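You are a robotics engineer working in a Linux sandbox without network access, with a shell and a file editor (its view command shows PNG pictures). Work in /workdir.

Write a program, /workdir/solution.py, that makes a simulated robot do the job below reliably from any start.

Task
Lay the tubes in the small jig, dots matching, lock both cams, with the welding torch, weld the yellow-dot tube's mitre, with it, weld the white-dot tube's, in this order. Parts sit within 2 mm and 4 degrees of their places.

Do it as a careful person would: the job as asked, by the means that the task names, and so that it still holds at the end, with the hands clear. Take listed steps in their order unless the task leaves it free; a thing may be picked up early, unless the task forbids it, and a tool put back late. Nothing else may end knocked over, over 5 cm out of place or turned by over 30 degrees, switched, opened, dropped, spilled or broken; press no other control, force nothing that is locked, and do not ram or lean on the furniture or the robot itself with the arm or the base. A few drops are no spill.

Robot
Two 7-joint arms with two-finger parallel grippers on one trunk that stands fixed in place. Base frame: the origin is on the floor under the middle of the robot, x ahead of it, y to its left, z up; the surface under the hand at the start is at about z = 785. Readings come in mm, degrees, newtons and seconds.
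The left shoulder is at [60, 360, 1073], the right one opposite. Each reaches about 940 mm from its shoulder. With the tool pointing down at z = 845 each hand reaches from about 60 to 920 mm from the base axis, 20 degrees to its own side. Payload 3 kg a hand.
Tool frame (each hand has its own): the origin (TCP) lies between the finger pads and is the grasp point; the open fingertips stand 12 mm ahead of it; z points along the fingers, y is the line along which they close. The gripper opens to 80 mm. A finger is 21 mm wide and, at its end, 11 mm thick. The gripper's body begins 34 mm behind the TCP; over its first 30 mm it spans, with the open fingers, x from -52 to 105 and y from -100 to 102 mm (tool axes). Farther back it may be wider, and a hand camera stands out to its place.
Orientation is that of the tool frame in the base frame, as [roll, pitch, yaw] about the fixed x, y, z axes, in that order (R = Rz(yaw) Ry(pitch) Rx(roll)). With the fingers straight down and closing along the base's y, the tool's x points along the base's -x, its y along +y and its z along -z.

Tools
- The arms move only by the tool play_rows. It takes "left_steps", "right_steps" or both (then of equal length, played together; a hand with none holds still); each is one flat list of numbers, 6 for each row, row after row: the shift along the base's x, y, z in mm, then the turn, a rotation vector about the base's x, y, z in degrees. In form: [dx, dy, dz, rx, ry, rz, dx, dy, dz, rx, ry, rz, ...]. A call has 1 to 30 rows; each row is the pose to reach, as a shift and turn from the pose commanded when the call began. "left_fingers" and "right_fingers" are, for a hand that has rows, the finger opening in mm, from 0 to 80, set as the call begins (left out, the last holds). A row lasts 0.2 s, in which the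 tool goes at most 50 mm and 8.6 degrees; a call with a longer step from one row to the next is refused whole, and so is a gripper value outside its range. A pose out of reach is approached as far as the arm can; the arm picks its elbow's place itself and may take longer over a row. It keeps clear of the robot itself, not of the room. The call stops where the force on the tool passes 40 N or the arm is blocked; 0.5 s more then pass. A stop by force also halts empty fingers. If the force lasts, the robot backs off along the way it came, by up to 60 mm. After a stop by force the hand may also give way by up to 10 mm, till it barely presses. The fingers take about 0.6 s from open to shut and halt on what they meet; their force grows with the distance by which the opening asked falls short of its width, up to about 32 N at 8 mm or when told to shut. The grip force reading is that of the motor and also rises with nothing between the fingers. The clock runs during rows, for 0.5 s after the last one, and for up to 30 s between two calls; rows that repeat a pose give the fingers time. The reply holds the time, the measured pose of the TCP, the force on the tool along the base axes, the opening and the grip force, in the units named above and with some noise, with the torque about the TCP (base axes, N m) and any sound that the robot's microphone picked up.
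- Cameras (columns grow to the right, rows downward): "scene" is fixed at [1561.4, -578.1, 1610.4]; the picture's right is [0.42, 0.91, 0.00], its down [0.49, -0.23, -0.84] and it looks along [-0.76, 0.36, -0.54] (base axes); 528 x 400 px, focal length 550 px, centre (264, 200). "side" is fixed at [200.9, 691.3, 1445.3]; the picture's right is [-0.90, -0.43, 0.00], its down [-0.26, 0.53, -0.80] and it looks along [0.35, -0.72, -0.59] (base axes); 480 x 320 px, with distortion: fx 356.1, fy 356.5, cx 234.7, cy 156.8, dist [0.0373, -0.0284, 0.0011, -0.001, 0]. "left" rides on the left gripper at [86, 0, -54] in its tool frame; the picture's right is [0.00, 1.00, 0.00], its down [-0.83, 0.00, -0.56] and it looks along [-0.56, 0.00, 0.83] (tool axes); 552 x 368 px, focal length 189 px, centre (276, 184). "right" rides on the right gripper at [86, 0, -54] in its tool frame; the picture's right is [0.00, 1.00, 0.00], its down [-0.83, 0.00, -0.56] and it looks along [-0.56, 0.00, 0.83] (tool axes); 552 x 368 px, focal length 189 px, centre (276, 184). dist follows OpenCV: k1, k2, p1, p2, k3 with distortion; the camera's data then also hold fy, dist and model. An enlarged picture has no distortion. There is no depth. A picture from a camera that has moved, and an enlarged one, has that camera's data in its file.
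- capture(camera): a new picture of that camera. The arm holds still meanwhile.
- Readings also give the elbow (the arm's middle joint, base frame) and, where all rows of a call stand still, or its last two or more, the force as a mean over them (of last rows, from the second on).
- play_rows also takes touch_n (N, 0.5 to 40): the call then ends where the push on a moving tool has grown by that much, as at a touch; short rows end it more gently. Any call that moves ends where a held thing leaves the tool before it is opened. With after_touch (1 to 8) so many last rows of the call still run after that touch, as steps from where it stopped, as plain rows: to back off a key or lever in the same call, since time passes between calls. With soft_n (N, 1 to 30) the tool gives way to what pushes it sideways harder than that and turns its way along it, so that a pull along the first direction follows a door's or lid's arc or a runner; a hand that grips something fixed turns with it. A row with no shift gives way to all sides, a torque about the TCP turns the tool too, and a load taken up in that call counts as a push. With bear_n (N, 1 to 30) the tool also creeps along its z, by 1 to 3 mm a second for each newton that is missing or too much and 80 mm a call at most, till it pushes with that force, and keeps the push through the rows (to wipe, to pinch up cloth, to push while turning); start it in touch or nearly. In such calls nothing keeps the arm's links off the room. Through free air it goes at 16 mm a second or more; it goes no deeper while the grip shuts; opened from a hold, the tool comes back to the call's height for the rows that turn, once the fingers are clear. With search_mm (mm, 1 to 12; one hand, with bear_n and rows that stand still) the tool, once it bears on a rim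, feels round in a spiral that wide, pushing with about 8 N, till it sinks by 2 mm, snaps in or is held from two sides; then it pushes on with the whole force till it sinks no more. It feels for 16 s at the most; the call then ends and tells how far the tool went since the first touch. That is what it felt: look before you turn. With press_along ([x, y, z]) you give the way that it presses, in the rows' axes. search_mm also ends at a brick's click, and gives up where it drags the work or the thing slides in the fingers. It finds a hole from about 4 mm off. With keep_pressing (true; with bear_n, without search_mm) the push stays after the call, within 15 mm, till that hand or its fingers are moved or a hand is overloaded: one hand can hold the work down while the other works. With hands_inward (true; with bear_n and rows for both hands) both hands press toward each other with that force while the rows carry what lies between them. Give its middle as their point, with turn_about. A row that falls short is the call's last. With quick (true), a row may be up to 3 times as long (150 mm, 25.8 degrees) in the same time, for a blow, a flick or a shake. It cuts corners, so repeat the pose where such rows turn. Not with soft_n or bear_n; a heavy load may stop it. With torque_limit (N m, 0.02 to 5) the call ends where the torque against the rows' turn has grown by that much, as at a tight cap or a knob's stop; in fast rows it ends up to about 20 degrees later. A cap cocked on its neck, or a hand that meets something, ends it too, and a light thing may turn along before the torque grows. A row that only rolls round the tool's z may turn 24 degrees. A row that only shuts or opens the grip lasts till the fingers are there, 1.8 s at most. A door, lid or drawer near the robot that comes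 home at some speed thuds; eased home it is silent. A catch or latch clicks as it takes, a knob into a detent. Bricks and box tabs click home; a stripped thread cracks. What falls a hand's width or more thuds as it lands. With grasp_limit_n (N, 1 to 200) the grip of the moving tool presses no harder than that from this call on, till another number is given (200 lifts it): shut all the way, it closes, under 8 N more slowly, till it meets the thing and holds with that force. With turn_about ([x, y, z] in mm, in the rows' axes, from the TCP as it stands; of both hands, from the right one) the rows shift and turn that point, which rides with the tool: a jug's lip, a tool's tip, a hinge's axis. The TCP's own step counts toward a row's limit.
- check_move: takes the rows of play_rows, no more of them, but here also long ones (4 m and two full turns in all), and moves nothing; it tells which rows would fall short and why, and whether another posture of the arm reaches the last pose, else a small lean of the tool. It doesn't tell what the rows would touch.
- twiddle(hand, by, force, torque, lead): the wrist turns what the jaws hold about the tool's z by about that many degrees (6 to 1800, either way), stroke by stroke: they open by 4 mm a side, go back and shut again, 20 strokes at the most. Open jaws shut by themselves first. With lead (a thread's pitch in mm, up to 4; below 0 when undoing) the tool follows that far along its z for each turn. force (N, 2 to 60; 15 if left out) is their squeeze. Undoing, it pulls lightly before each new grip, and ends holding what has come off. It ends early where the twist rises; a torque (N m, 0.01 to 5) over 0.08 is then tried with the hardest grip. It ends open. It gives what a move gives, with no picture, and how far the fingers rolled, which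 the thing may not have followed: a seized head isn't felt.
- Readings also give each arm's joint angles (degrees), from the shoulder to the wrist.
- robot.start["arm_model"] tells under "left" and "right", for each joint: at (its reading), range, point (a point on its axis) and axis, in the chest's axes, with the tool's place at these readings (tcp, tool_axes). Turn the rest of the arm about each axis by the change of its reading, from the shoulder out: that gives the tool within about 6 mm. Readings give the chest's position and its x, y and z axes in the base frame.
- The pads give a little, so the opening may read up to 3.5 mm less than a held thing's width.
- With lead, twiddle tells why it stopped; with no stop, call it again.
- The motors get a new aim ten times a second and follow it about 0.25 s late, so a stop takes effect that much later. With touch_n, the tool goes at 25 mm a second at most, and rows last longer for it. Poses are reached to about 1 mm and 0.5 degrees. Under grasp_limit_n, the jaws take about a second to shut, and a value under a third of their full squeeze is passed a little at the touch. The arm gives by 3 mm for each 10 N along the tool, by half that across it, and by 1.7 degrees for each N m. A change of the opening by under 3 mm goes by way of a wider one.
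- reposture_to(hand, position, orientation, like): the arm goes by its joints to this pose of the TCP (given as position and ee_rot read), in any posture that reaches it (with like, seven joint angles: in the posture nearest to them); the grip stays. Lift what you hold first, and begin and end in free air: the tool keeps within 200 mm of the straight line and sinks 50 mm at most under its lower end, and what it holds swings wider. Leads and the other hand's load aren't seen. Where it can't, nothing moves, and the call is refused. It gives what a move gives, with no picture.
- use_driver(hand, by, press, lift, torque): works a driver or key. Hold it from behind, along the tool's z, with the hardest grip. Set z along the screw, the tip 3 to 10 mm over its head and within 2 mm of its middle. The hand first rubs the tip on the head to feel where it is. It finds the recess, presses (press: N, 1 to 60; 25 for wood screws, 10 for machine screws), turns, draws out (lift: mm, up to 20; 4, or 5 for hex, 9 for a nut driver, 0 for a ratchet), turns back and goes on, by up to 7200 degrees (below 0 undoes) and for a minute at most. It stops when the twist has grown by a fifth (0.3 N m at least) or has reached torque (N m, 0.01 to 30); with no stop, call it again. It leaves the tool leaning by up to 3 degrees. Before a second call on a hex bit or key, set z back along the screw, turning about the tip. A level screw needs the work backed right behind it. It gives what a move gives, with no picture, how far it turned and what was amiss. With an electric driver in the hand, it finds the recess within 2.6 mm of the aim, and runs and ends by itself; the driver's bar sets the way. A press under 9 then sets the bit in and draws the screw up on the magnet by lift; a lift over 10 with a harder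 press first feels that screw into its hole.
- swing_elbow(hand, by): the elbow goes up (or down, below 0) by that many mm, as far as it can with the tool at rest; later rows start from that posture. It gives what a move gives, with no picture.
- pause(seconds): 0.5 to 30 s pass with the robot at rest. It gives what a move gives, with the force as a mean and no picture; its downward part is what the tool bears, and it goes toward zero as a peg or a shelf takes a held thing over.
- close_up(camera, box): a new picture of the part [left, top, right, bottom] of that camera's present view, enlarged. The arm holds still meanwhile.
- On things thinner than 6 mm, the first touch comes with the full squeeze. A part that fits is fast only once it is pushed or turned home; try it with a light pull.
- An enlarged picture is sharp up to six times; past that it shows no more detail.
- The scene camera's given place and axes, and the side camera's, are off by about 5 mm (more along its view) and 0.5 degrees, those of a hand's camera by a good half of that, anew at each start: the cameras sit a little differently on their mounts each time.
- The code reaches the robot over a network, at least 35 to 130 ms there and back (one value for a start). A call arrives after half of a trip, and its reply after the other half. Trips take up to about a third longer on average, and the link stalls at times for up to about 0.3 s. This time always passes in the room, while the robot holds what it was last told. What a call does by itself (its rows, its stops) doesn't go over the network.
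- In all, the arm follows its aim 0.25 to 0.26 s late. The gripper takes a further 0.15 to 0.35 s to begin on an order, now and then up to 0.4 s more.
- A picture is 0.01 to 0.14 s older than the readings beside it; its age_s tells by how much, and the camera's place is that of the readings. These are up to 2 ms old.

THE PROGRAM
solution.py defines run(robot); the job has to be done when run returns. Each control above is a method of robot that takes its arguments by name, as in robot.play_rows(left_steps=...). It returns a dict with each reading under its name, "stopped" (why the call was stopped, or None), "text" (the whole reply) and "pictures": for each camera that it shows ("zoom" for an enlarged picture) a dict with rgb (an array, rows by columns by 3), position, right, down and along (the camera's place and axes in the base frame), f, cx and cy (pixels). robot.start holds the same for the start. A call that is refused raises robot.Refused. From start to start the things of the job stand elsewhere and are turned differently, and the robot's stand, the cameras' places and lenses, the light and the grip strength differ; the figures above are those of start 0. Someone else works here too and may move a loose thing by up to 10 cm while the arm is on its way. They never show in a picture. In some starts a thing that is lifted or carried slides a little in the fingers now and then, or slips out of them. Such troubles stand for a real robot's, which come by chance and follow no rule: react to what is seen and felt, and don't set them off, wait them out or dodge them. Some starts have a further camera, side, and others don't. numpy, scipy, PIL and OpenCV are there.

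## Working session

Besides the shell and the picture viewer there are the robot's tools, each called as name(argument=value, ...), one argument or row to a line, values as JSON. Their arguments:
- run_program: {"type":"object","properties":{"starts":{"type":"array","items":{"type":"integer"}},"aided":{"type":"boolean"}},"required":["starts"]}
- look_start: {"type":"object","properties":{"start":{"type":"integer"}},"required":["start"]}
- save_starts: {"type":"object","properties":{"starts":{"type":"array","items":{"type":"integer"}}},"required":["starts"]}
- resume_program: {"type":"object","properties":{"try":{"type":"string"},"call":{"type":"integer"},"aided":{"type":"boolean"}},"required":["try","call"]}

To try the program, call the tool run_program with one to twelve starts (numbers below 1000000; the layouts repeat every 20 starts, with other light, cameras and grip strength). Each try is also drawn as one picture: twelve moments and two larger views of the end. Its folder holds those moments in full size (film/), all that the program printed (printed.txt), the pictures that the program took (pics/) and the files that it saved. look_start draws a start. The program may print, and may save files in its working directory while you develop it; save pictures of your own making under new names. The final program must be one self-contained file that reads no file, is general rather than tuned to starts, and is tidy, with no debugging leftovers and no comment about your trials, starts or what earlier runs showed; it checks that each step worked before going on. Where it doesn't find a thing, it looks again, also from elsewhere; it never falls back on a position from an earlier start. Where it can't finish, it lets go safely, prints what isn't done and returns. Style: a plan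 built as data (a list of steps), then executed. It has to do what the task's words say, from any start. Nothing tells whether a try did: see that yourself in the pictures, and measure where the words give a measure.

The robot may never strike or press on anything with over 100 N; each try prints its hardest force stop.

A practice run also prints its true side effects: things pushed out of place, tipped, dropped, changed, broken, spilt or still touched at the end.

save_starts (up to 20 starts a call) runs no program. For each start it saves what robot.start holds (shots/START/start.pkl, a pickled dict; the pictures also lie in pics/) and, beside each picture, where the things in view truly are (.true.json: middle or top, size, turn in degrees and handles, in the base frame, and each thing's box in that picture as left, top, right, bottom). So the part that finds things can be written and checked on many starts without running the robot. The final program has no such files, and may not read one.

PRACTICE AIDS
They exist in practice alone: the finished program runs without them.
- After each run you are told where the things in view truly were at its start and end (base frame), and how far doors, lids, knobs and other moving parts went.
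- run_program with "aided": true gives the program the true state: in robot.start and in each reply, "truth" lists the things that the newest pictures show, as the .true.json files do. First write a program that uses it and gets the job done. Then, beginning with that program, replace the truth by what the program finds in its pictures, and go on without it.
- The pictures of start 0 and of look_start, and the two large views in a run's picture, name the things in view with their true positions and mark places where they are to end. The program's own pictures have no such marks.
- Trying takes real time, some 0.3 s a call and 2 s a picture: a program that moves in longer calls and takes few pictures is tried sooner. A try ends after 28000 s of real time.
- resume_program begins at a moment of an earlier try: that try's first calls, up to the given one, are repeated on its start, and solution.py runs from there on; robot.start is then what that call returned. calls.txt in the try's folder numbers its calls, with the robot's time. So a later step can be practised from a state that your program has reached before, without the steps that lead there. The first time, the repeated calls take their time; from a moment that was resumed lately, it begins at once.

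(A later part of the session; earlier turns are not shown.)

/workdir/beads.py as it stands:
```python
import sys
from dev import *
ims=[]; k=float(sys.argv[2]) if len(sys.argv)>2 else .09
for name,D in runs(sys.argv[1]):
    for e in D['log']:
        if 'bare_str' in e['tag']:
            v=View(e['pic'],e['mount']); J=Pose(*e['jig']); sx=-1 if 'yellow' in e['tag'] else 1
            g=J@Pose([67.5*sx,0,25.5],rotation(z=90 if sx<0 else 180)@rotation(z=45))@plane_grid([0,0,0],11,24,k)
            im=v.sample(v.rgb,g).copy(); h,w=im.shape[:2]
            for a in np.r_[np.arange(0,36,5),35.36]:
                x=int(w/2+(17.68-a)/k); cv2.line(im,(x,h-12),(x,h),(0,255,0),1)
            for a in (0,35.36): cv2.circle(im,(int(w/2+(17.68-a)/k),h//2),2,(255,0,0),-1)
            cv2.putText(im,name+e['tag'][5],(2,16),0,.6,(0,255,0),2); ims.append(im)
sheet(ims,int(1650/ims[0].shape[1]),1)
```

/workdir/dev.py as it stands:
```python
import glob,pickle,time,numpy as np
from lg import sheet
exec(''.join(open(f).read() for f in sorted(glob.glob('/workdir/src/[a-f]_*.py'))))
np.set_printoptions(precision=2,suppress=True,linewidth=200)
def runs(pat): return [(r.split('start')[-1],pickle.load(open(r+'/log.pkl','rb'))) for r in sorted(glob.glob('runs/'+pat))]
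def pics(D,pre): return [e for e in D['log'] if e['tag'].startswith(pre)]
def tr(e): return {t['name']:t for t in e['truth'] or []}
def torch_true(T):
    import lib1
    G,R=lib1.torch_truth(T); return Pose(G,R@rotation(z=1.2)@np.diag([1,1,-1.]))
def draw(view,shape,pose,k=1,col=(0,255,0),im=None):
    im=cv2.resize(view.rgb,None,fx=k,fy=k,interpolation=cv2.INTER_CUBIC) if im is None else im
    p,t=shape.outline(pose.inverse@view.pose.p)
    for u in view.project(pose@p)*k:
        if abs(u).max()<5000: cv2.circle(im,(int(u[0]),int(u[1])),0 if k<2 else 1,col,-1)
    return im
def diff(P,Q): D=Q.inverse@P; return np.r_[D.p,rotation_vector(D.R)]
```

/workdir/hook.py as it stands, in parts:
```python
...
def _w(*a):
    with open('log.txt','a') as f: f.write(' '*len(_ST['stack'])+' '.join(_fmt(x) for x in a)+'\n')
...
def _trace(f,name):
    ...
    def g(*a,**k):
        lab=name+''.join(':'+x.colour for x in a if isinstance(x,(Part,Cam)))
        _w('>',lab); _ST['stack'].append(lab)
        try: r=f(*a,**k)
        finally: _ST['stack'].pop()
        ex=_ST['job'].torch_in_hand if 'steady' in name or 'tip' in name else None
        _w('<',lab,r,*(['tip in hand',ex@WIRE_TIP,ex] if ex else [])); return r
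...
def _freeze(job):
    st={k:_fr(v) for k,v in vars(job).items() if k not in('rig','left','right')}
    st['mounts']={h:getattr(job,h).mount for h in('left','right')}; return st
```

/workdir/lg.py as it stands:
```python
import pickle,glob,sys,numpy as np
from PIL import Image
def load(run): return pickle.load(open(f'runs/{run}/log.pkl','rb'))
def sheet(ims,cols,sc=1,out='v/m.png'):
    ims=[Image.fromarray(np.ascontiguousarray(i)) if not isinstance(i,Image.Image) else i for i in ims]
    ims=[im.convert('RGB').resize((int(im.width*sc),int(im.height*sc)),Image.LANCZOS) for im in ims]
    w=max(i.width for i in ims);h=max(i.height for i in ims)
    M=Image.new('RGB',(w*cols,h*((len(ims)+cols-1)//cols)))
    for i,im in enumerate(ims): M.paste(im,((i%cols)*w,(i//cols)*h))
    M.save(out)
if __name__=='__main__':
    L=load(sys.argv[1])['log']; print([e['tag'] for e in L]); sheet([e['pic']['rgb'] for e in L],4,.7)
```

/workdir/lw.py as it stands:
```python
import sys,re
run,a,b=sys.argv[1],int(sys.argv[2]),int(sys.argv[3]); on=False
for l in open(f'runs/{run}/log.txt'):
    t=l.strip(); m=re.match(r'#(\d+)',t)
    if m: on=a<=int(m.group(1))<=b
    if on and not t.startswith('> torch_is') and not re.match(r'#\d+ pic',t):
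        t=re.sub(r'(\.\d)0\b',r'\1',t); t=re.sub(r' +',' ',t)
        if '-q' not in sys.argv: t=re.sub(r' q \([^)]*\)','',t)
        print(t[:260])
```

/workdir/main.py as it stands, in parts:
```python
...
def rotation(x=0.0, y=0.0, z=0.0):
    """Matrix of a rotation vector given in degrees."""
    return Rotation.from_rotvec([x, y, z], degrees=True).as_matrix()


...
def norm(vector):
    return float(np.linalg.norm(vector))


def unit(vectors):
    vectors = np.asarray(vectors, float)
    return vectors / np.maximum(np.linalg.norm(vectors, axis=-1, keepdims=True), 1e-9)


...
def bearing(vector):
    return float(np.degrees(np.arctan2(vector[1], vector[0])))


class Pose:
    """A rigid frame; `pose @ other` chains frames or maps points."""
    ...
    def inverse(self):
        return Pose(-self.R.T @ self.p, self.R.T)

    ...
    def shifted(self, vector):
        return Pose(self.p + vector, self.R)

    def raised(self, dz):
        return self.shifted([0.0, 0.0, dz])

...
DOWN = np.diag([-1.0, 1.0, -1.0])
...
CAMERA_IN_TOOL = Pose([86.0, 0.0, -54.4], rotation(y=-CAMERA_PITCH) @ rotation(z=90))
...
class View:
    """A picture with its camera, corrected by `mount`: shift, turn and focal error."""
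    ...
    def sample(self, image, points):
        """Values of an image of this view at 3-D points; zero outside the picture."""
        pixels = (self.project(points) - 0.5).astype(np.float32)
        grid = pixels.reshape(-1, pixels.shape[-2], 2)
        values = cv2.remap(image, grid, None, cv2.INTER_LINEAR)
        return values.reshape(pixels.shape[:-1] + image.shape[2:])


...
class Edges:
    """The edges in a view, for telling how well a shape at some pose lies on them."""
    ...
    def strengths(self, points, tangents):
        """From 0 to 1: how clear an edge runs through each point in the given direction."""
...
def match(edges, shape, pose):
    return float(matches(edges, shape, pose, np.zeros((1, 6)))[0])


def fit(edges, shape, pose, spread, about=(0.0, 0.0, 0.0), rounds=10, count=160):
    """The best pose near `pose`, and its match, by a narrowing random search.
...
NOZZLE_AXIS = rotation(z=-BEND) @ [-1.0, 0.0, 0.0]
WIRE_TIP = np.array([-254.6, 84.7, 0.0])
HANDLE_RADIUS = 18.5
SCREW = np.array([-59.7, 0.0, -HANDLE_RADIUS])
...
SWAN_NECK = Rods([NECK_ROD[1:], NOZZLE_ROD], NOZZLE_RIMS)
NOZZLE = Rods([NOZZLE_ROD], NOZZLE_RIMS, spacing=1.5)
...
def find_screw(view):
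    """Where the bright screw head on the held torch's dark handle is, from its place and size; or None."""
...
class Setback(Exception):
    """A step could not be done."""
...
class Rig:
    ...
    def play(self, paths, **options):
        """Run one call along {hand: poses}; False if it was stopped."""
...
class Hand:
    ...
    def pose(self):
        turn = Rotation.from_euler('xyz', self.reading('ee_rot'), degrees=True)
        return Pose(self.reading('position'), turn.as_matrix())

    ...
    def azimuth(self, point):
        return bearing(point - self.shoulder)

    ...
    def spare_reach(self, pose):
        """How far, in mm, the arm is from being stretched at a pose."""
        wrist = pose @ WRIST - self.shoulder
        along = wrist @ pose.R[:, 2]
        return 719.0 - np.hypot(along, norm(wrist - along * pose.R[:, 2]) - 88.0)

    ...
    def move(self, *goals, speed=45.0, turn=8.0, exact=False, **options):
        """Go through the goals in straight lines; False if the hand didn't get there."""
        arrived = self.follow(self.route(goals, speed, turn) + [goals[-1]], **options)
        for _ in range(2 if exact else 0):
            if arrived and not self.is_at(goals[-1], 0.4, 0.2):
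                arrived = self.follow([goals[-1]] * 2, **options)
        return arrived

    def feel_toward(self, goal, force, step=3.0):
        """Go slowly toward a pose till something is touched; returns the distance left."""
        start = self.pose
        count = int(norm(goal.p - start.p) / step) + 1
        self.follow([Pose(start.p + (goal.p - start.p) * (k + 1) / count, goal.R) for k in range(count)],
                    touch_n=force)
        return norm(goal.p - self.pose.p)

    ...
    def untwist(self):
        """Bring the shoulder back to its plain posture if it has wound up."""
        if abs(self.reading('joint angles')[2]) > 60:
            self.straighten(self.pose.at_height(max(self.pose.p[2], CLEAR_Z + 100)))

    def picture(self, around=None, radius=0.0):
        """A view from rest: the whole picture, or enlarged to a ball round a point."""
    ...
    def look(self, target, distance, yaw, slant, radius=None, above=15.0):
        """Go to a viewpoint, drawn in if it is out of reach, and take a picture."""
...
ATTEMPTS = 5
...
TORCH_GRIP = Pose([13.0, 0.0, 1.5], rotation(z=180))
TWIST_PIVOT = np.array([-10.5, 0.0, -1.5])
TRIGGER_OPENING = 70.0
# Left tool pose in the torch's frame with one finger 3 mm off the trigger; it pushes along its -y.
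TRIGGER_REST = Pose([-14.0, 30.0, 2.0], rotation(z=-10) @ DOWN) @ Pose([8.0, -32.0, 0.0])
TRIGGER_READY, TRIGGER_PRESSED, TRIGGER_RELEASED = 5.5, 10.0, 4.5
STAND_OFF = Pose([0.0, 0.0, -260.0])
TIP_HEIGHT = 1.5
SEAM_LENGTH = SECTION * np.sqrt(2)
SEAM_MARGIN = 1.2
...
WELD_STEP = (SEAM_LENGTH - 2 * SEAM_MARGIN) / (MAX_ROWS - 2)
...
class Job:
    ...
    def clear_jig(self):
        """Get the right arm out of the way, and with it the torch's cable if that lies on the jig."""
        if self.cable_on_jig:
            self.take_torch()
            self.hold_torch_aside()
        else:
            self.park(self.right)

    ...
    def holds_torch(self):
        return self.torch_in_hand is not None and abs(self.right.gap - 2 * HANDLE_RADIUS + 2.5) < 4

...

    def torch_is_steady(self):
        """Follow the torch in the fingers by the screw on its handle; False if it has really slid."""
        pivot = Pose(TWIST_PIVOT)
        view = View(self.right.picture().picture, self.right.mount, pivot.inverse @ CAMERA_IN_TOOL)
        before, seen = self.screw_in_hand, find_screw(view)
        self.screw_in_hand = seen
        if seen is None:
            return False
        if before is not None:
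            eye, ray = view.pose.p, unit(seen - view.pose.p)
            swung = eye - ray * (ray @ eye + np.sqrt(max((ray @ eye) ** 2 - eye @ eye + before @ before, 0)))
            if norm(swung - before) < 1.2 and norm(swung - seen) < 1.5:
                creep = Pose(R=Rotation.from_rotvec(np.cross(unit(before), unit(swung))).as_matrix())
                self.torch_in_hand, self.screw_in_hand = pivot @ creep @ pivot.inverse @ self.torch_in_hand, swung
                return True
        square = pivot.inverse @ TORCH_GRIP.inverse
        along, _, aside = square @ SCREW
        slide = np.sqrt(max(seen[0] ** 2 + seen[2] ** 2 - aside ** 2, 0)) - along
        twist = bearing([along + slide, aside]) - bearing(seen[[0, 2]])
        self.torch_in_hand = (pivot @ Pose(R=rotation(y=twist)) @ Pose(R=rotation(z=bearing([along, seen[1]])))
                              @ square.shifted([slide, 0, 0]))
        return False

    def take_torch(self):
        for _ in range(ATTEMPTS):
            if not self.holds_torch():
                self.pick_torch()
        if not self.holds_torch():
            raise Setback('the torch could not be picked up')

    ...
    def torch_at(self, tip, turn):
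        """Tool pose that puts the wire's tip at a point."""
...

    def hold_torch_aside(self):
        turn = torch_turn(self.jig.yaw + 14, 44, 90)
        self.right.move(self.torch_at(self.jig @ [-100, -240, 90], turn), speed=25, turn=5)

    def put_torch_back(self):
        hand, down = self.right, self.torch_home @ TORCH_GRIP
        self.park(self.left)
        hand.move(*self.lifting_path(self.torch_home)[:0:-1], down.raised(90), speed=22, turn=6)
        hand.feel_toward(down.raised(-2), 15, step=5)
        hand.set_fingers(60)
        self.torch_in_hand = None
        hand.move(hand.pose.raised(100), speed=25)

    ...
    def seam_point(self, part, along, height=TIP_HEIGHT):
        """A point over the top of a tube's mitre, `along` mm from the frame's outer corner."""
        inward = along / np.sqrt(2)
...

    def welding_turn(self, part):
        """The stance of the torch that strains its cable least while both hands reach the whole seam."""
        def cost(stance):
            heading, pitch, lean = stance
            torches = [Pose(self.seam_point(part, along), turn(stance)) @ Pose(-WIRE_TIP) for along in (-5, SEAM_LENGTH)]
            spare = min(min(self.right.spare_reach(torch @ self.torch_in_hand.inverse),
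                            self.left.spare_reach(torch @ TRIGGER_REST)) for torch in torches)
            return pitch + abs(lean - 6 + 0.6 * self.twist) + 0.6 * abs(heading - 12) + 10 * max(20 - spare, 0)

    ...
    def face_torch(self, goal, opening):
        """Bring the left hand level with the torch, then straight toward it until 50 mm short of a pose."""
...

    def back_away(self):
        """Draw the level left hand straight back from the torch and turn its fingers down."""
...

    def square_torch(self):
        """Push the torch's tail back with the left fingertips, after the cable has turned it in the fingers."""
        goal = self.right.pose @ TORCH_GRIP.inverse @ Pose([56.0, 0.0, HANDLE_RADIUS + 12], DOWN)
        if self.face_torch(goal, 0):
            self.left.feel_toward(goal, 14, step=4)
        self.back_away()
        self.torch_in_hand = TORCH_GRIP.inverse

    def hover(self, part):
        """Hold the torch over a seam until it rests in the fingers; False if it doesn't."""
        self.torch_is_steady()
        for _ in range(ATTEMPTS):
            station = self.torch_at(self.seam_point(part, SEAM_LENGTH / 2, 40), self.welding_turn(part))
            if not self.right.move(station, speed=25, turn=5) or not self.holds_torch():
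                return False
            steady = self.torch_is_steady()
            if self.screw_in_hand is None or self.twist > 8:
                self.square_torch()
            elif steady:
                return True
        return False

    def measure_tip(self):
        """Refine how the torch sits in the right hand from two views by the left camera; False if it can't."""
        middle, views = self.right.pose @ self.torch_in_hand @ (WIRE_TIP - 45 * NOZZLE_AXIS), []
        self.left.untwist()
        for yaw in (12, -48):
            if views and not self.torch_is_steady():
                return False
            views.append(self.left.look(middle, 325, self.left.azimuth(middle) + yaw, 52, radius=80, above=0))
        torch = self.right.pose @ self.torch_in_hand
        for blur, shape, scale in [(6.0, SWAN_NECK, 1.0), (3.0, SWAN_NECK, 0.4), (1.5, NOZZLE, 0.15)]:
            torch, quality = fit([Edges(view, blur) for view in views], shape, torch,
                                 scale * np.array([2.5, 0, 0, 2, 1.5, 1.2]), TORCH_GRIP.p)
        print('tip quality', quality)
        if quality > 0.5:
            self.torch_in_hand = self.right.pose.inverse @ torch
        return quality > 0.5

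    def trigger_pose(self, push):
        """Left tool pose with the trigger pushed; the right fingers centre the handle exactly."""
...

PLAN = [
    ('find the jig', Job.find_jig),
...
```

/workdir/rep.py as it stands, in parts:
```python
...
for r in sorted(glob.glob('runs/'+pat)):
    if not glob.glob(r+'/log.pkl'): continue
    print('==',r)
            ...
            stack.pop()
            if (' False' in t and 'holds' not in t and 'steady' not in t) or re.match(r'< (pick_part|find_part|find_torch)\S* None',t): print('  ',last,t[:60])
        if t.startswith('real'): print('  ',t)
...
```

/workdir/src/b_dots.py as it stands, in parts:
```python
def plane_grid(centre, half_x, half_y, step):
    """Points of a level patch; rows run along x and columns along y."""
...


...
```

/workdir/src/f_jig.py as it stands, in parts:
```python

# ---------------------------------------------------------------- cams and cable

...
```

```bash
cd /workdir && python3 - <<'E'
s=open('src/h_job.py').read()
def sub(a,b,new):
    global s
    i=s.index(a); j=s.index(b,i)
    s=s[:i]+new+s[j:]
sub("# Left tool pose in the torch's frame","STAND_OFF",'''# Where a left finger waits, 3 mm off the trigger, in the torch's frame; it pushes along the tool's -y.
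TRIGGER_SPOT = Pose([-14.0, 30.0, 2.0], rotation(z=-10) @ DOWN)
FINGER_IN_TOOL = Pose([-8.0, 32.0, 0.0])
TRIGGER_READY, TRIGGER_PRESSED = 4.2, 10.0
''')
s=s.replace("self.left.spare_reach(torch @ TRIGGER_REST))","self.left.spare_reach(torch @ TRIGGER_SPOT @ FINGER_IN_TOOL.inverse))")
s=s.replace('''            self.take_torch()
            self.hold_torch_aside()
''','''            self.take_torch()
''')
sub("    def hold_torch_aside","    def put_torch_back","")
sub("    def torch_is_steady","    def take_torch",'''    def track_torch(self):
        """Follow the torch in the fingers by the screw on its handle; False if it has to be measured anew."""
        pivot = Pose(TWIST_PIVOT)
        view = View(self.right.picture().picture, self.right.mount, pivot.inverse @ CAMERA_IN_TOOL)
        before, seen = self.screw_in_hand, find_screw(view)
        self.screw_in_hand = seen
        if seen is None:
            return False
        if before is not None:
            eye, ray = view.pose.p, unit(seen - view.pose.p)
            swung = eye - ray * (ray @ eye + np.sqrt(max((ray @ eye) ** 2 - eye @ eye + before @ before, 0)))
            if abs(swung[1] - before[1]) < 1.2 and norm(swung - seen) < 1.3:
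                swing = Pose(R=Rotation.from_rotvec(np.cross(unit(before), unit(swung))).as_matrix())
                self.torch_in_hand, self.screw_in_hand = pivot @ swing @ pivot.inverse @ self.torch_in_hand, swung
                return True
        square = pivot.inverse @ TORCH_GRIP.inverse
        along, _, aside = square @ SCREW
        slide = np.sqrt(max(seen[0] ** 2 + seen[2] ** 2 - aside ** 2, 0)) - along
        twist = bearing([along + slide, aside]) - bearing(seen[[0, 2]])
        self.torch_in_hand = (pivot @ Pose(R=rotation(y=twist)) @ Pose(R=rotation(z=bearing([along, seen[1]])))
                              @ square.shifted([slide, 0, 0]))
        return False

''')
sub("    def square_torch","PLAN = [",'''    def square_torch(self):
        """Push the torch's tail back with the left fingertips, after the cable has turned it in the fingers."""
        goal = self.right.pose @ TORCH_GRIP.inverse @ Pose([56.0, 0.0, HANDLE_RADIUS + 8], DOWN)
        if self.face_torch(goal, 0):
            self.left.feel_toward(goal, 14, step=4)
        self.back_away()
        self.torch_in_hand, self.screw_in_hand = TORCH_GRIP.inverse, None
        self.track_torch()

    def hover(self, part):
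        """Hold the torch over a seam until it rests in the fingers; False if it doesn't."""
        spot = self.seam_point(part, SEAM_LENGTH / 2, 40)
        self.track_torch()
        for _ in range(ATTEMPTS):
            station = self.torch_at(spot, self.welding_turn(part))
            if not self.right.move(station, speed=25, turn=5) or not self.holds_torch():
                return False
            tracked = self.track_torch()
            if self.screw_in_hand is None or self.twist > 8:
                self.square_torch()
            elif tracked and norm(self.tip - spot) < 6:
                return True
        return False

    def measure_tip(self):
        """Refine how the torch sits in the right hand from two views by the left camera; False if it can't."""
        hand, torch = self.left, self.right.pose @ self.torch_in_hand
        middle = torch @ (WIRE_TIP - 45 * NOZZLE_AXIS)
        hand.untwist()
        views = [hand.look(middle, 325, hand.azimuth(middle) + yaw, 52, radius=80, above=0) for yaw in (12, -48)]
        if not self.track_torch() or norm(self.tip - torch @ WIRE_TIP) > 1.5:
            return False
        for blur, shape, scale in [(6.0, SWAN_NECK, 1.0), (3.0, SWAN_NECK, 0.4), (1.5, NOZZLE, 0.15)]:
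            edges = [Edges(view, blur) for view in views]
            torch, _ = fit(edges, shape, torch, scale * np.array([2.5, 0, 0, 2, 1.5, 1.2]), TORCH_GRIP.p)
        if min(match([one], NOZZLE, torch) for one in edges) < 0.3:
            return False
        self.torch_in_hand = self.right.pose.inverse @ torch
        return True

    def trigger_pose(self, push, turn=None):
        """Left tool pose with the trigger pushed; the right fingers centre the handle exactly."""
        torch = self.torch_in_hand.shifted([0, -(self.torch_in_hand @ TORCH_GRIP.p)[1], 0])
        spot = self.right.pose @ torch @ TRIGGER_SPOT
        return Pose(spot.p, spot.R if turn is None else turn) @ FINGER_IN_TOOL.inverse @ Pose([0, -push, 0])

    def guide_torch(self, shifts, pushes):
        """Shift both hands together, row by row, with the trigger pushed as listed."""
        left = [self.trigger_pose(push, self.left.pose.R).shifted(shift) for push, shift in zip(pushes, shifts)]
        return self.rig.play({self.right: [self.right.pose.shifted(shift) for shift in shifts], self.left: left})

    def line_up(self, part, along):
        """Bring the tip to a spot of the seam, arriving in the direction of travel as the joints stick a little."""
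        spot = self.seam_point(part, along)
        run_up = spot - self.seam_point(part, along - 6)
        for tolerance in (0.0, 0.6, 0.7, 0.8, 1.0, 1.2, 1.5):
            if not self.track_torch() or not self.holds_torch():
                return False
            miss = spot - self.tip
            if norm(miss * [1, 1, 0.4]) < tolerance:
                return True
            way = np.linspace(np.zeros(3), miss - run_up, int(min(norm(miss) / 3, 20)) + 3)[1:]
            if not self.guide_torch([*way, *np.linspace(miss - run_up, miss, 7)[1:]],
                                    [2.0] * len(way) + [*np.linspace(2.0, TRIGGER_READY, 6)]):
                return False
        return False

    def weld_run(self, part, start, end):
        """One pull of the trigger along a stretch of a seam; the push is deepened if the switch didn't click."""
        spots = np.r_[np.linspace(start, end, round((end - start) / WELD_STEP) + 1), end]
        pushes = [self.trigger_depth + 1] + [self.trigger_depth] * (len(spots) - 2) + [TRIGGER_READY]
        self.guide_torch([self.seam_point(part, spot) - self.seam_point(part, start) for spot in spots], pushes)
        if 'click' not in self.rig.readings['text']:
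            self.trigger_depth += 0.8

    def weld_stretches(self, part, stretches):
        """Lay a left finger on the trigger and weld stretches of a seam; False if no run was made."""
        turn, runs = (self.right.pose @ self.torch_in_hand).R, 0
        if self.right.move(self.torch_at(self.seam_point(part, stretches[0][0], 12), turn), speed=10, touch_n=5):
            rest = self.trigger_pose(0)
            if self.face_torch(rest, TRIGGER_OPENING) and self.left.feel_toward(rest, 5, step=5) < 3:
                while runs < len(stretches) and self.line_up(part, stretches[runs][0]):
                    self.weld_run(part, *stretches[runs])
                    runs += 1
                self.left.move(self.left.pose @ Pose([0, TRIGGER_READY, 0]))
            self.back_away()
        self.right.move(self.right.pose.raised(30), self.right.pose.shifted([0, -90, 50]), speed=20)
        return runs > 0

    def bare_stretches(self, part):
        """The stretches of a seam that show no bead from either of two sides."""
        spots = np.arange(1.0, SEAM_LENGTH - 1)
        seam = np.array([self.seam_point(part, spot, 0.5) for spot in spots])
        covered = np.zeros(len(spots), bool)
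        for yaw, slant in [(-90, 36), (-60, 28)]:
            covered |= bead_shows(self.left.look(seam.mean(0), 220, yaw, slant, radius=30), seam)
            gaps = np.flatnonzero(np.diff(np.r_[True, covered, True])).reshape(-1, 2)
            stretches = [(max(spots[first], SEAM_MARGIN), spots[past - 1]) for first, past in gaps if past - first > 2]
            if not stretches:
                break
        self.left.move(self.left.pose.shifted([0, 150, 80]))
        return stretches

    def weld(self, part):
        stretches, failures = [(SEAM_MARGIN, SEAM_LENGTH - SEAM_MARGIN)], 0
        for _ in range(ATTEMPTS + 2):
            self.take_torch()
            if self.hover(part) and self.measure_tip() and self.weld_stretches(part, stretches):
                stretches = self.bare_stretches(part)
                if not stretches:
                    return
            else:
                failures += 1
                if failures % 2 == 0 and self.holds_torch():
                    self.put_torch_back()
        raise Setback(f"the {part.name}'s mitre could not be welded")


''')
open('src/h_job.py','w').write(s)
s=open('src/f_jig.py').read()
s=s.replace("# ---------------------------------------------------------------- cams and cable","# ---------------------------------------------------------------- cams, cable and beads")
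s+='''

def bead_shows(view, seam):
    """For points a millimetre apart along a seam: whether both flanks of a full bead run beside each."""
    ahead = unit(seam[-1] - seam[0])
    aside = np.outer([-1, 1], np.arange(3.3, 5.6, 0.25))[..., None] * np.cross([0, 0, 1.0], ahead)
    points = seam[:, None, None] + aside
    flanks = Edges(view, 1.5).strengths(points, ahead + 0 * points).max(2)
    return cv2.morphologyEx(flanks, cv2.MORPH_CLOSE, np.ones((3, 1))).min(1) > 0.3
'''
open('src/f_jig.py','w').write(s)
s=open('hook.py').read()
s=s.replace("if 'steady' in name or 'tip' in name","if 'track' in name or 'tip' in name")
open('hook.py','w').write(s)
E
sed -i "s/torch_is/track_torch/" lw.py; sed -i "s/'steady' not in t/'track_' not in t/" rep.py
cat > x3.py <<'E'


_wr=Job.weld_run; _bs=Job.bare_stretches; _ws=Job.weld_stretches
def _tacks(self,part,start,end):
    _wr(self,part,start,end)
    if end-start<30: return
    sp=self.seam_point; sx=np.sign(part.seat.p[0])
    for off in ([0,30,0],[-sx*30,0,0]):
        self.seam_point=lambda p,a,h=TIP_HEIGHT: sp(p,a,h)+self.jig.R@off
        self.guide_torch([np.array([0,0,2.]),np.array([0,0,5.])],[3,2])
        if self.line_up(part,SEAM_LENGTH/2):
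            t0=self.jig.inverse@self.tip
            self.guide_torch([np.zeros(3)]*3,[self.trigger_depth+1,self.trigger_depth,TRIGGER_READY])
            _w('TACK',part,t0,self.jig.inverse@self.tip)
        del self.seam_point
def _look(self,part):
    r=_bs(self,part)
    _ST['stack'].append('tack:'+part.colour)
    self.left.look(self.jig@[np.sign(part.seat.p[0])*55,13,25],200,-90,15,radius=38)
    _ST['stack'].pop()
    self.left.move(self.left.pose.shifted([0,150,80]))
    return r
Job.weld_run=_tacks; Job.bare_stretches=_look
E
./build.sh x3.py && grep -n "steady\|TRIGGER_REST\|TRIGGER_RELEASED" main.py
```

```text
(no output)
```

run_program(
  starts=[41,49,46,50],
  aided=true,
)

```text
start 41: the program crashed; ended at 494 s after 278 calls; force stops 0; side effects: none; picture: runs/027_start41/film.png
truly, at the start (base frame, mm): mitred bar middle [435.0, 112.0, 797.0], turned -89.0 degrees; yellow-dot tube middle [464.0, 188.0, 797.0], turned -10.0 degrees; white-dot tube middle [350.0, 308.0, 797.0], turned 63.0 degrees; welding torch middle [436.0, -430.0, 800.0], turned -3.0 degrees; torch cable middle [531.0, -333.0, 822.0]; angle bracket middle [637.0, -100.0, 804.0], turned -90.0 degrees; butt joint plate middle [614.0, 340.0, 787.0], turned -90.0 degrees; fillet base plate middle [620.0, -100.0, 787.0], turned -90.0 degrees; white cam lever middle [520.0, 10.0, 811.0], turned to 90.0 degrees (shut 0.0, open 90.0); butt joint plate middle [666.0, 340.0, 787.0], turned -90.0 degrees; channel offcut middle [660.0, 106.0, 810.0], turned -92.0 degrees; yellow cam lever middle [410.0, 10.0, 811.0], turned to 90.0 degrees (shut 0.0, open 90.0); near frame rail middle [795.0, -58.0, 869.0], turned -90.0 degrees; channel offcut middle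 [660.0, 29.0, 810.0], turned -90.0 degrees; near clamp arm middle [819.0, -331.0, 900.0], turned to 1.3 degrees (shut 0.0, open 85.0); near clamp handle middle [851.0, -331.0, 950.0], turned to -0.0 degrees (shut 0.0, open 60.0)
truly, at the end (base frame, mm): mitred bar middle [465.0, -138.0, 807.0], turned -90.0 degrees; yellow-dot tube middle [398.0, -80.0, 807.0], turned -90.0 degrees; white-dot tube middle [532.0, -80.0, 807.0], turned -90.0 degrees; welding torch middle [440.0, -432.0, 798.0], turned -2.0 degrees; torch cable middle [491.0, -364.0, 824.0]; torch trigger middle [450.0, -413.0, 799.0], turned to -0.0 degrees (shut 0.0, open 8.0); butt joint plate middle [614.0, 340.0, 787.0], turned -90.0 degrees; box section offcut middle [680.0, 542.0, 812.0], turned 0.0 degrees; butt joint plate middle [666.0, 340.0, 787.0], turned -90.0 degrees; first ram pusher middle [802.0, -516.0, 877.0], slid to 21.7 (shut 0.0, open 25.0); near clamp arm middle [819.0, -331.0, 900.0], turned to 1.3 degrees (shut 0.0, open 85.0); square tube middle [814.0, 511.0, 865.0], turned 0.0 degrees; near clamp handle middle [851.0, -331.0, 950.0], turned to -0.0 degrees (shut 0.0, open 60.0); square tube middle [817.0, 533.0, 865.0], turned 0.0 degrees; gas nozzle middle [321.0, -551.0, 795.0], turned -2.0 degrees; square tube middle [820.0, 554.0, 865.0], turned 0.0 degrees
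truly, parts that move: white cam lever turns from 0 (shut) to 90 (open) degrees: 90 at the start, 0.6 to 90 on the way, 0.6 at the end; yellow cam lever turns from 0 (shut) to 90 (open) degrees: 90 at the start, 0.2 to 90 on the way, 0.2 at the end; near clamp arm turns from 0 (shut) to 85 (open) degrees: 1.3 at the start, 1.3 to 1.3 on the way, 1.3 at the end; near clamp handle turns from 0 (shut) to 60 (open) degrees: -0 at the start, -0 to -0 on the way, -0 at the end; torch trigger turns from 0 (shut) to 8 (open) degrees: -0 at the start, -0 to 2.3 on the way, -0 at the end; first ram pusher slides from 0 (shut) to 25 (open) mm: 21.7 at the start, 21.7 to 21.7 on the way, 21.7 at the end
The job is done.
Traceback (most recent call last):
  File "solution.py", line 1252, in run
    finally: _pk.dump(dict(log=_LOG,states=_STATES),open('log.pkl','wb')); _w('real s',_time.time()-t)
             ~~~~~~~~^^^^^^^^^^^^^^^^^^^^^^^^^^^^^^^^^^^^^^^^^^^^^^^^^^^^
AttributeError: Can't get local object '_tacks.<locals>.<lambda>'

start 49: the program crashed; ended at 471 s after 270 calls; force stops 0; side effects: none; picture: runs/027_start49/film.png
truly, at the start (base frame, mm): mitred bar middle [649.0, 206.0, 797.0], turned -90.0 degrees; yellow-dot tube middle [624.0, 283.0, 797.0], turned -11.0 degrees; white-dot tube middle [627.0, 400.0, 797.0], turned 8.0 degrees; welding torch middle [643.0, -355.0, 801.0], turned -5.0 degrees; yellow cam lever middle [610.0, 60.0, 811.0], turned to 90.0 degrees (shut 0.0, open 90.0); torch cable middle [717.0, -277.0, 824.0]; torch trigger middle [655.0, -336.0, 801.0], turned to -0.0 degrees (shut 0.0, open 8.0); white cam lever middle [720.0, 60.0, 811.0], turned to 90.0 degrees (shut 0.0, open 90.0)
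truly, at the end (base frame, mm): mitred bar middle [665.0, -88.0, 807.0], turned -90.0 degrees; yellow-dot tube middle [597.0, -30.0, 807.0], turned -90.0 degrees; white-dot tube middle [732.0, -30.0, 807.0], turned -90.0 degrees; welding torch middle [652.0, -357.0, 798.0], turned -1.0 degrees; gas nozzle middle [536.0, -478.0, 795.0], turned -1.0 degrees; torch trigger middle [662.0, -337.0, 800.0], turned to -0.0 degrees (shut 0.0, open 8.0); torch cable middle [678.0, -296.0, 818.0]; butt joint plate middle [814.0, 390.0, 787.0], turned -90.0 degrees; butt joint plate middle [866.0, 390.0, 787.0], turned -90.0 degrees; yellow cam lever middle [598.0, 72.0, 811.0], turned to 0.0 degrees (shut 0.0, open 90.0); box section offcut middle [880.0, 592.0, 812.0], turned 0.0 degrees
truly, parts that move: yellow cam lever turns from 0 (shut) to 90 (open) degrees: 90 at the start, -0 to 90 on the way, 0 at the end; torch trigger turns from 0 (shut) to 8 (open) degrees: -0 at the start, -0 to 2.6 on the way, -0 at the end; white cam lever turns from 0 (shut) to 90 (open) degrees: 90 at the start, -0 to 90 on the way, 0 at the end; near clamp arm turns from 0 (shut) to 85 (open) degrees: 1.3 at the start, 1.3 to 1.3 on the way, 1.3 at the end; near clamp handle turns from 0 (shut) to 60 (open) degrees: -0 at the start, -0 to -0 on the way, -0 at the end; first ram pusher slides from 0 (shut) to 25 (open) mm: 21.7 at the start, 21.7 to 21.7 on the way, 21.7 at the end
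The job is done.
Traceback (most recent call last):
  File "solution.py", line 1252, in run
    finally: _pk.dump(dict(log=_LOG,states=_STATES),open('log.pkl','wb')); _w('real s',_time.time()-t)
             ~~~~~~~~^^^^^^^^^^^^^^^^^^^^^^^^^^^^^^^^^^^^^^^^^^^^^^^^^^^^
AttributeError: Can't get local object '_tacks.<locals>.<lambda>'

start 46: the program ran to its end; ended at 274 s after 130 calls; force stops 0; side effects: none; picture: runs/027_start46/film.png
truly, at the start (base frame, mm): mitred bar middle [616.0, 75.0, 797.0], turned -74.0 degrees; yellow-dot tube middle [667.0, 165.0, 797.0], turned 17.0 degrees; white-dot tube middle [632.0, 292.0, 797.0], turned -43.0 degrees; welding torch middle [627.0, -468.0, 801.0], turned 0.0 degrees; yellow cam lever middle [610.0, -40.0, 811.0], turned to 90.0 degrees (shut 0.0, open 90.0); butt joint plate middle [814.0, 290.0, 787.0], turned -90.0 degrees; white cam lever middle [720.0, -40.0, 811.0], turned to 90.0 degrees (shut 0.0, open 90.0); butt joint plate middle [866.0, 290.0, 787.0], turned -90.0 degrees; torch trigger middle [636.0, -448.0, 802.0], turned to -0.0 degrees (shut 0.0, open 8.0); angle bracket middle [837.0, -150.0, 804.0], turned -90.0 degrees; fillet base plate middle [820.0, -150.0, 787.0], turned -90.0 degrees; box section offcut middle [880.0, 492.0, 812.0], turned 0.0 degrees; channel offcut middle [860.0, 56.0, 810.0], turned -92.0 degrees
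truly, at the end (base frame, mm): mitred bar middle [666.0, -187.0, 807.0], turned -90.0 degrees; yellow-dot tube middle [597.0, -128.0, 807.0], turned -90.0 degrees; white-dot tube middle [632.0, 292.0, 797.0], turned -43.0 degrees; welding torch middle [627.0, -468.0, 801.0], turned 0.0 degrees; butt joint plate middle [814.0, 290.0, 787.0], turned -90.0 degrees; butt joint plate middle [866.0, 290.0, 787.0], turned -90.0 degrees; torch trigger middle [636.0, -448.0, 802.0], turned to -0.0 degrees (shut 0.0, open 8.0); gas nozzle middle [514.0, -592.0, 800.0], turned 0.0 degrees; box section offcut middle [880.0, 492.0, 812.0], turned 0.0 degrees; yellow cam lever middle [610.0, -40.0, 811.0], turned to 90.0 degrees (shut 0.0, open 90.0); channel offcut middle [860.0, 56.0, 810.0], turned -92.0 degrees; white cam lever middle [720.0, -40.0, 811.0], turned to 90.0 degrees (shut 0.0, open 90.0); channel offcut middle [860.0, -21.0, 810.0], turned -90.0 degrees; square tube middle [1014.0, 461.0, 865.0], turned 0.0 degrees
truly, parts that move: yellow cam lever turns from 0 (shut) to 90 (open) degrees: 90 at the start, 90 to 90 on the way, 90 at the end; white cam lever turns from 0 (shut) to 90 (open) degrees: 90 at the start, 90 to 90 on the way, 90 at the end; torch trigger turns from 0 (shut) to 8 (open) degrees: -0 at the start, -0 to -0 on the way, -0 at the end; near clamp arm turns from 0 (shut) to 85 (open) degrees: 1.3 at the start, 1.3 to 1.3 on the way, 1.3 at the end; near clamp handle turns from 0 (shut) to 60 (open) degrees: -0 at the start, -0 to -0 on the way, -0 at the end
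Stopped: the white-dot tube could not be seated. Not done: lay the white-dot tube; lock the yellow cam; lock the white cam; check the parts; take the torch; weld the yellow-dot tube's mitre; weld the white-dot tube's mitre; put the torch back; take the hands clear.

start 50: the program crashed; ended at 549 s after 317 calls; force stops 0; side effects: none; picture: runs/027_start50/film.png
truly, at the start (base frame, mm): mitred bar middle [603.0, 272.0, 797.0], turned 104.0 degrees; yellow-dot tube middle [582.0, 437.0, 797.0], turned -164.0 degrees; white-dot tube middle [591.0, 357.0, 797.0], turned -170.0 degrees; welding torch middle [631.0, -313.0, 802.0], turned 3.0 degrees; yellow cam lever middle [610.0, 110.0, 811.0], turned to 90.0 degrees (shut 0.0, open 90.0); white cam lever middle [720.0, 110.0, 811.0], turned to 90.0 degrees (shut 0.0, open 90.0); torch trigger middle [640.0, -292.0, 802.0], turned to -0.0 degrees (shut 0.0, open 8.0); angle bracket middle [837.0, 0.0, 804.0], turned -90.0 degrees; fillet base plate middle [820.0, 0.0, 787.0], turned -90.0 degrees
truly, at the end (base frame, mm): mitred bar middle [665.0, -38.0, 807.0], turned -90.0 degrees; yellow-dot tube middle [598.0, 20.0, 807.0], turned -90.0 degrees; white-dot tube middle [732.0, 20.0, 807.0], turned -90.0 degrees; welding torch middle [635.0, -313.0, 802.0], turned 7.0 degrees; gas nozzle middle [536.0, -449.0, 802.0], turned 7.0 degrees; torch trigger middle [642.0, -292.0, 802.0], turned to -0.0 degrees (shut 0.0, open 8.0); butt joint plate middle [814.0, 440.0, 787.0], turned -90.0 degrees; yellow cam lever middle [598.0, 122.0, 811.0], turned to -0.0 degrees (shut 0.0, open 90.0); butt joint plate middle [866.0, 440.0, 787.0], turned -90.0 degrees; earth magnet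 middle [540.0, -813.0, 816.0], turned -90.0 degrees; white cam lever middle [733.0, 122.0, 811.0], turned to 0.0 degrees (shut 0.0, open 90.0); wire speed dial middle [766.0, -824.0, 1004.0], turned to 120.0 degrees (shut 0.0, open 240.0)
truly, parts that move: yellow cam lever turns from 0 (shut) to 90 (open) degrees: 90 at the start, -0 to 90 on the way, -0 at the end; white cam lever turns from 0 (shut) to 90 (open) degrees: 90 at the start, -0 to 90 on the way, 0 at the end; torch trigger turns from 0 (shut) to 8 (open) degrees: -0 at the start, -0 to 1.7 on the way, -0 at the end; near clamp arm turns from 0 (shut) to 85 (open) degrees: 1.3 at the start, 1.3 to 1.3 on the way, 1.3 at the end; wire speed dial turns from 0 (shut) to 240 (open) degrees: 120 at the start, 120 to 120 on the way, 120 at the end; near clamp handle turns from 0 (shut) to 60 (open) degrees: -0 at the start, -0 to -0 on the way, -0 at the end; first ram pusher slides from 0 (shut) to 25 (open) mm: 21.7 at the start, 21.7 to 21.7 on the way, 21.7 at the end
The job is done.
Traceback (most recent call last):
  File "solution.py", line 1252, in run
    finally: _pk.dump(dict(log=_LOG,states=_STATES),open('log.pkl','wb')); _w('real s',_time.time()-t)
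             ~~~~~~~~^^^^^^^^^^^^^^^^^^^^^^^^^^^^^^^^^^^^^^^^^^^^^^^^^^^^
AttributeError: Can't get local object '_tacks.<locals>.<lambda>'
```

```bash
cd /workdir && sed -i "s/if k not in('rig','left','right')}/if k not in('rig','left','right') and not callable(v)}/" hook.py; python3 lw.py 027_start46 72 100 -q | cut -c1-330; grep -h "TACK\|calibrate (" runs/027*/log.txt; ls runs/027_start41/pics | tail -8; cat runs/027_start41/pics/$(ls runs/027_start41/pics | grep zoom.json | tail -1)
```

```text
#72 135.2 play (l 4 (596.9 -120.1 819.1) F (0.8 0.5 -0.5) T [-0. 0.04 0.02] gap 34.6 q (6 62 49 80 -51 60 -23))
#73 136.9 play (l 5 (596.9 -119.1 851.7) F (0.1 -0.3 -0.3) T [-0.01 0.01 -0.03] gap 34.6 q (5 59 51 81 -49 63 -24))
> is_seated:yellow
< is_seated:yellow True
< lay:yellow None
> lay:white
> find_part:white
< find_part:white <[631.8 293. 797.5] [ 0. 0. -43.2]>
> pick_part:white
> choose_grip:white
< choose_grip:white <[-23. 0. 11.5] [180. 15. 180.]>
#76 143.0 play (l 21 (614.8 308.8 841.4) F (-0.4 0.8 0.1) T [ 0.01 0. -0.02] gap 34.6 q (-51 35 50 130 -45 21 -10))
< pick_part:white None
> find_part:white
#79 150.5 play (l 28 (706.3 223.2 1099.3) F (0.4 -0.5 0.6) T [-0.01 -0.03 0. ] gap 34.6 q (-39 50 79 79 -44 92 -124))
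#82 155.6 play (l 16 (645.2 292.8 1094.3) F (0.0 -0.2 -0.4) T [ 0. -0.06 0.02] gap 34.6 q (-70 36 88 106 -27 70 -64))
#85 162.3 play (l 24 (598.4 184.7 1102.1) F (0.5 -0.6 0.0) T [ 0.02 -0. -0.01] gap 34.6 q (-63 5 83 113 -8 63 43))
= search_part (<[643.4 -49.2 797.5] [ 0. 0. 177.7]> 0.28)
= search_part (<[583. 355.9 797.5] [ 0. 0. 121.7]> 0.15)
= search_part (<[631.3 293.2 797.5] [ 0. 0. -43.1]> 0.62)
< find_part:white <[631.3 293.2 797.5] [ 0. 0. -43.1]>
> pick_part:white
> choose_grip:white
< choose_grip:white <[-23. 0. 11.5] [180. 15. 180.]>
#88 170.3 play (l 2 (598.4 184.7 1102.1) F (0.3 -1.0 0.2) T [-0.02 0. 0.01] gap 34.6 q (-63 5 83 113 -8 63 43))
#89 173.4 repo (l 0 (598.3 184.5 1102.6) F (0.1 0.5 0.3) T [-0. 0.01 -0.01] gap 34.6 q (-11 0 30 113 -3 63 39))
#90 177.9 play (l 19 (614.3 309.3 840.8) F (-0.3 -0.9 -0.5) T [-0. 0.03 0. ] gap 34.6 q (-20 23 23 133 4 14 -46))
< pick_part:white None
> find_part:white
#93 185.4 play (l 28 (706.2 224.9 1099.4) F (-0.8 -0.2 0.1) T [0.03 0. 0.01] gap 34.6 q (-22 28 43 81 -16 82 -138))
#96 190.3 play (l 15 (645.2 292.8 1094.1) F (0.4 -0.4 -0.1) T [-0. 0.01 -0.02] gap 34.6 q (-31 7 36 108 7 65 -88))
#99 196.9 play (l 24 (598.7 185.2 1101.6) F (0.7 -0.5 -0.2) T [-0.02 0. -0.01] gap 34.6 q (-19 1 38 113 -2 63 39))
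    = calibrate ([ 0.04  3.46 -2.76  0.42 -0.01 -0.06 -0.01] <[ 464.5 -138.8  795.6] [ 0.   0.  -0.1]>)
 < calibrate (. . .)
    = calibrate ([ 0.32 -0.91 -9.38  0.14  0.11  0.11 -0.09] <[ 465.5 -138.1  795. ] [0.  0.  0.1]>)
 < calibrate (. . . .)
  TACK yellow [-67.19  29.97  25.49] [-67.8   30.1   25.73]
  TACK yellow [-37.25   0.71  26.65] [-36.14   0.98  26.71]
  TACK white [67.2  29.5  26.56] [67.22 28.83 26.51]
  TACK white [38.41  0.16 26.87] [38.58 -0.18 26.91]
    = calibrate ([-0.5  -1.71  2.26  0.13 -0.14  0.03  0.06] <[ 665.7 -187.4  795. ] [ 0.   0.  -0.1]>)
 < calibrate (. . .)
    = calibrate ([-0.43  2.    0.96  0.01 -0.15 -0.26 -0.06] <[ 664.7 -187.7  795.1] [ 0.   0.  -0.1]>)
 < calibrate (. . . .)
    = calibrate ([-2.61 -1.19 -5.    0.12 -0.27 -0.08 -0.07] <[665.2 -87.3 795.1] [0.  0.  0.2]>)
 < calibrate (. . .)
    = calibrate ([ 0.97  1.87  3.97 -0.1   0.09  0.04  0.1 ] <[664.6 -88.1 795.1] [0.  0.  0.2]>)
 < calibrate (. . . .)
  TACK yellow [-67.6   30.03  27.23] [-66.79  29.69  27.22]
  TACK yellow [-37.19  -0.01  26.39] [-37.31   0.02  26.57]
  TACK white [67.07 29.71 25.76] [67.87 29.17 25.78]
  TACK white [37.27  0.29 26.78] [38.17 -0.15 26.89]
    = calibrate ([-2.04 -2.64 -1.13  0.29 -0.06 -0.   -0.04] <[665.8 -38.  795.2] [ 0.   0.  -0.1]>)
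 < calibrate (. . .)
    = calibrate ([ 1.13 -2.36 -7.91  0.1  -0.23 -0.13  0.03] <[665.1 -37.5 795.1] [ 0.   0.  -0.1]>)
 < calibrate (. . . .)
  TACK yellow [-67.71  30.75  26.08] [-66.98  30.56  26.24]
  TACK yellow [-37.24   0.05  26.62] [-37.12  -0.62  26.65]
  TACK white [67.05 29.79 26.32] [66.39 29.97 26.16]
  TACK white [37.09  0.37 26.48] [37.19  0.51 26.88]
291_right.json
291_right.png
294_right.json
294_right.png
304_zoom.json
304_zoom.png
308_zoom.json
308_zoom.png
{"position": [521.3, -72.3, 1013.4], "right": [1.0, -0.0036, -0.0014], "down": [-0.0025, -0.8647, 0.5024], "along": [-0.003, -0.5024, -0.8647], "f": 928.7, "cx": 278.5, "cy": 451.4, "age_s": 0.112}
```

```bash
cd /workdir && cat > rebuild.py <<'E'
"""rebuild a minimal log.pkl from log.txt and pics/ (for runs without one)"""
import sys,re,json
from dev import *
for r in sorted(glob.glob('runs/'+sys.argv[1])):
    L=[]; stack=[]; mounts={}; jig=None; ncal=0
    for l in open(r+'/log.txt'):
        t=l.strip()
        if t.startswith('> '): stack.append(t[2:])
        if t.startswith('< '): stack.pop()
        if t.startswith('= calibrate (['):
            x=[float(v) for v in re.findall(r'-?\d+\.\d*',t)]; mounts['left' if 'measure_jig' in stack else 'right']=np.array(x[:7]); jig=(np.array(x[7:10]),rotation(z=x[12]))
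        m=re.match(r'#(\d+) pic \d+ (\w+)',t)
        if m:
            f=glob.glob(r+'/pics/%03d_*.png'%int(m.group(1)))[0]; P=json.load(open(f[:-4]+'.json')); P['rgb']=cv2.imread(f)[...,::-1].copy()
            tag='/'.join(stack)
            if len(stack)==1 and stack[0].startswith('weld'): tag+='/tack:'+stack[0][5:]
            L.append(dict(tag=tag,n=int(m.group(1)),hand=m.group(2),pic=P,truth=None,mount=mounts.get(m.group(2),np.zeros(7)),jig=jig))
    pickle.dump(dict(log=L,states=[]),open(r+'/log.pkl','wb'))
E
python3 rebuild.py '027_start4[19]'; python3 rebuild.py 027_start50; python3 rep.py '027*'; cat > tacks.py <<'E'
import sys
from dev import *
ims=[]
for r in sorted(glob.glob('runs/'+sys.argv[1])):
    D=pickle.load(open(r+'/log.pkl','rb')); import re
    T=[(l.split()[1],np.array([float(v) for v in re.findall(r'-?\d+\.\d*',l)])) for l in open(r+'/log.txt') if 'TACK' in l]
    for e in D['log']:
        if 'tack' in e['tag']:
            v=View(e['pic'],e['mount']); J=Pose(*e['jig']); c=e['tag'].split(':')[-1]
            for cc,x in T:
                if cc!=c: continue
                k=.07; g=J@plane_grid([x[0],x[1],25.5],8,8,k); im=v.sample(v.rgb,g).copy(); h=im.shape[0]//2
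                cv2.circle(im,(h,h),2,(255,0,0),-1); cv2.circle(im,(int(h+(x[4]-x[1])/k),int(h+(x[3]-x[0])/k)),2,(0,0,255),-1)
                for a in range(-8,9): cv2.line(im,(int(h+a/k),0),(int(h+a/k),5),(0,255,0)); cv2.line(im,(0,int(h+a/k)),(5,int(h+a/k)),(0,255,0))
                cv2.putText(im,r.split('start')[1]+c[0],(8,22),0,.6,(0,255,0),2); ims.append(im)
sheet(ims,4,1)
E
python3 beads.py '027*'; cp v/m.png v/a.png; python3 tacks.py '027*'
```

```text
== runs/027_start41Traceback (most recent call last):
  File "/workdir/rebuild.py", line 14, in <module>
    f=glob.glob(r+'/pics/%03d_*.png'%int(m.group(1)))[0]; P=json.load(open(f[:-4]+'.json')); P['rgb']=cv2.imread(f)[...,::-1].copy()
      ~~~~~~~~~~~~~~~~~~~~~~~~~~~~~~~~~~~~~~~~~~~~~~~^^^
IndexError: list index out of range
Traceback (most recent call last):
  File "/workdir/rebuild.py", line 14, in <module>
    f=glob.glob(r+'/pics/%03d_*.png'%int(m.group(1)))[0]; P=json.load(open(f[:-4]+'.json')); P['rgb']=cv2.imread(f)[...,::-1].copy()
      ~~~~~~~~~~~~~~~~~~~~~~~~~~~~~~~~~~~~~~~~~~~~~~~^^^
IndexError: list index out of range
Traceback (most recent call last):
  File "/workdir/rep.py", line 20, in <module>
    D=pickle.load(open(r+'/log.pkl','rb'))
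EOFError: Ran out of input
Traceback (most recent call last):
  File "/workdir/beads.py", line 4, in <module>
    for name,D in runs(sys.argv[1]):
                  ~~~~^^^^^^^^^^^^^
  File "/workdir/dev.py", line 5, in runs
    def runs(pat): return [(r.split('start')[-1],pickle.load(open(r+'/log.pkl','rb'))) for r in sorted(glob.glob('runs/'+pat))]
                                                 ~~~~~~~~~~~^^^^^^^^^^^^^^^^^^^^^^^^^
EOFError: Ran out of input
Traceback (most recent call last):
  File "/workdir/tacks.py", line 5, in <module>
    D=pickle.load(open(r+'/log.pkl','rb')); import re
EOFError: Ran out of input
```

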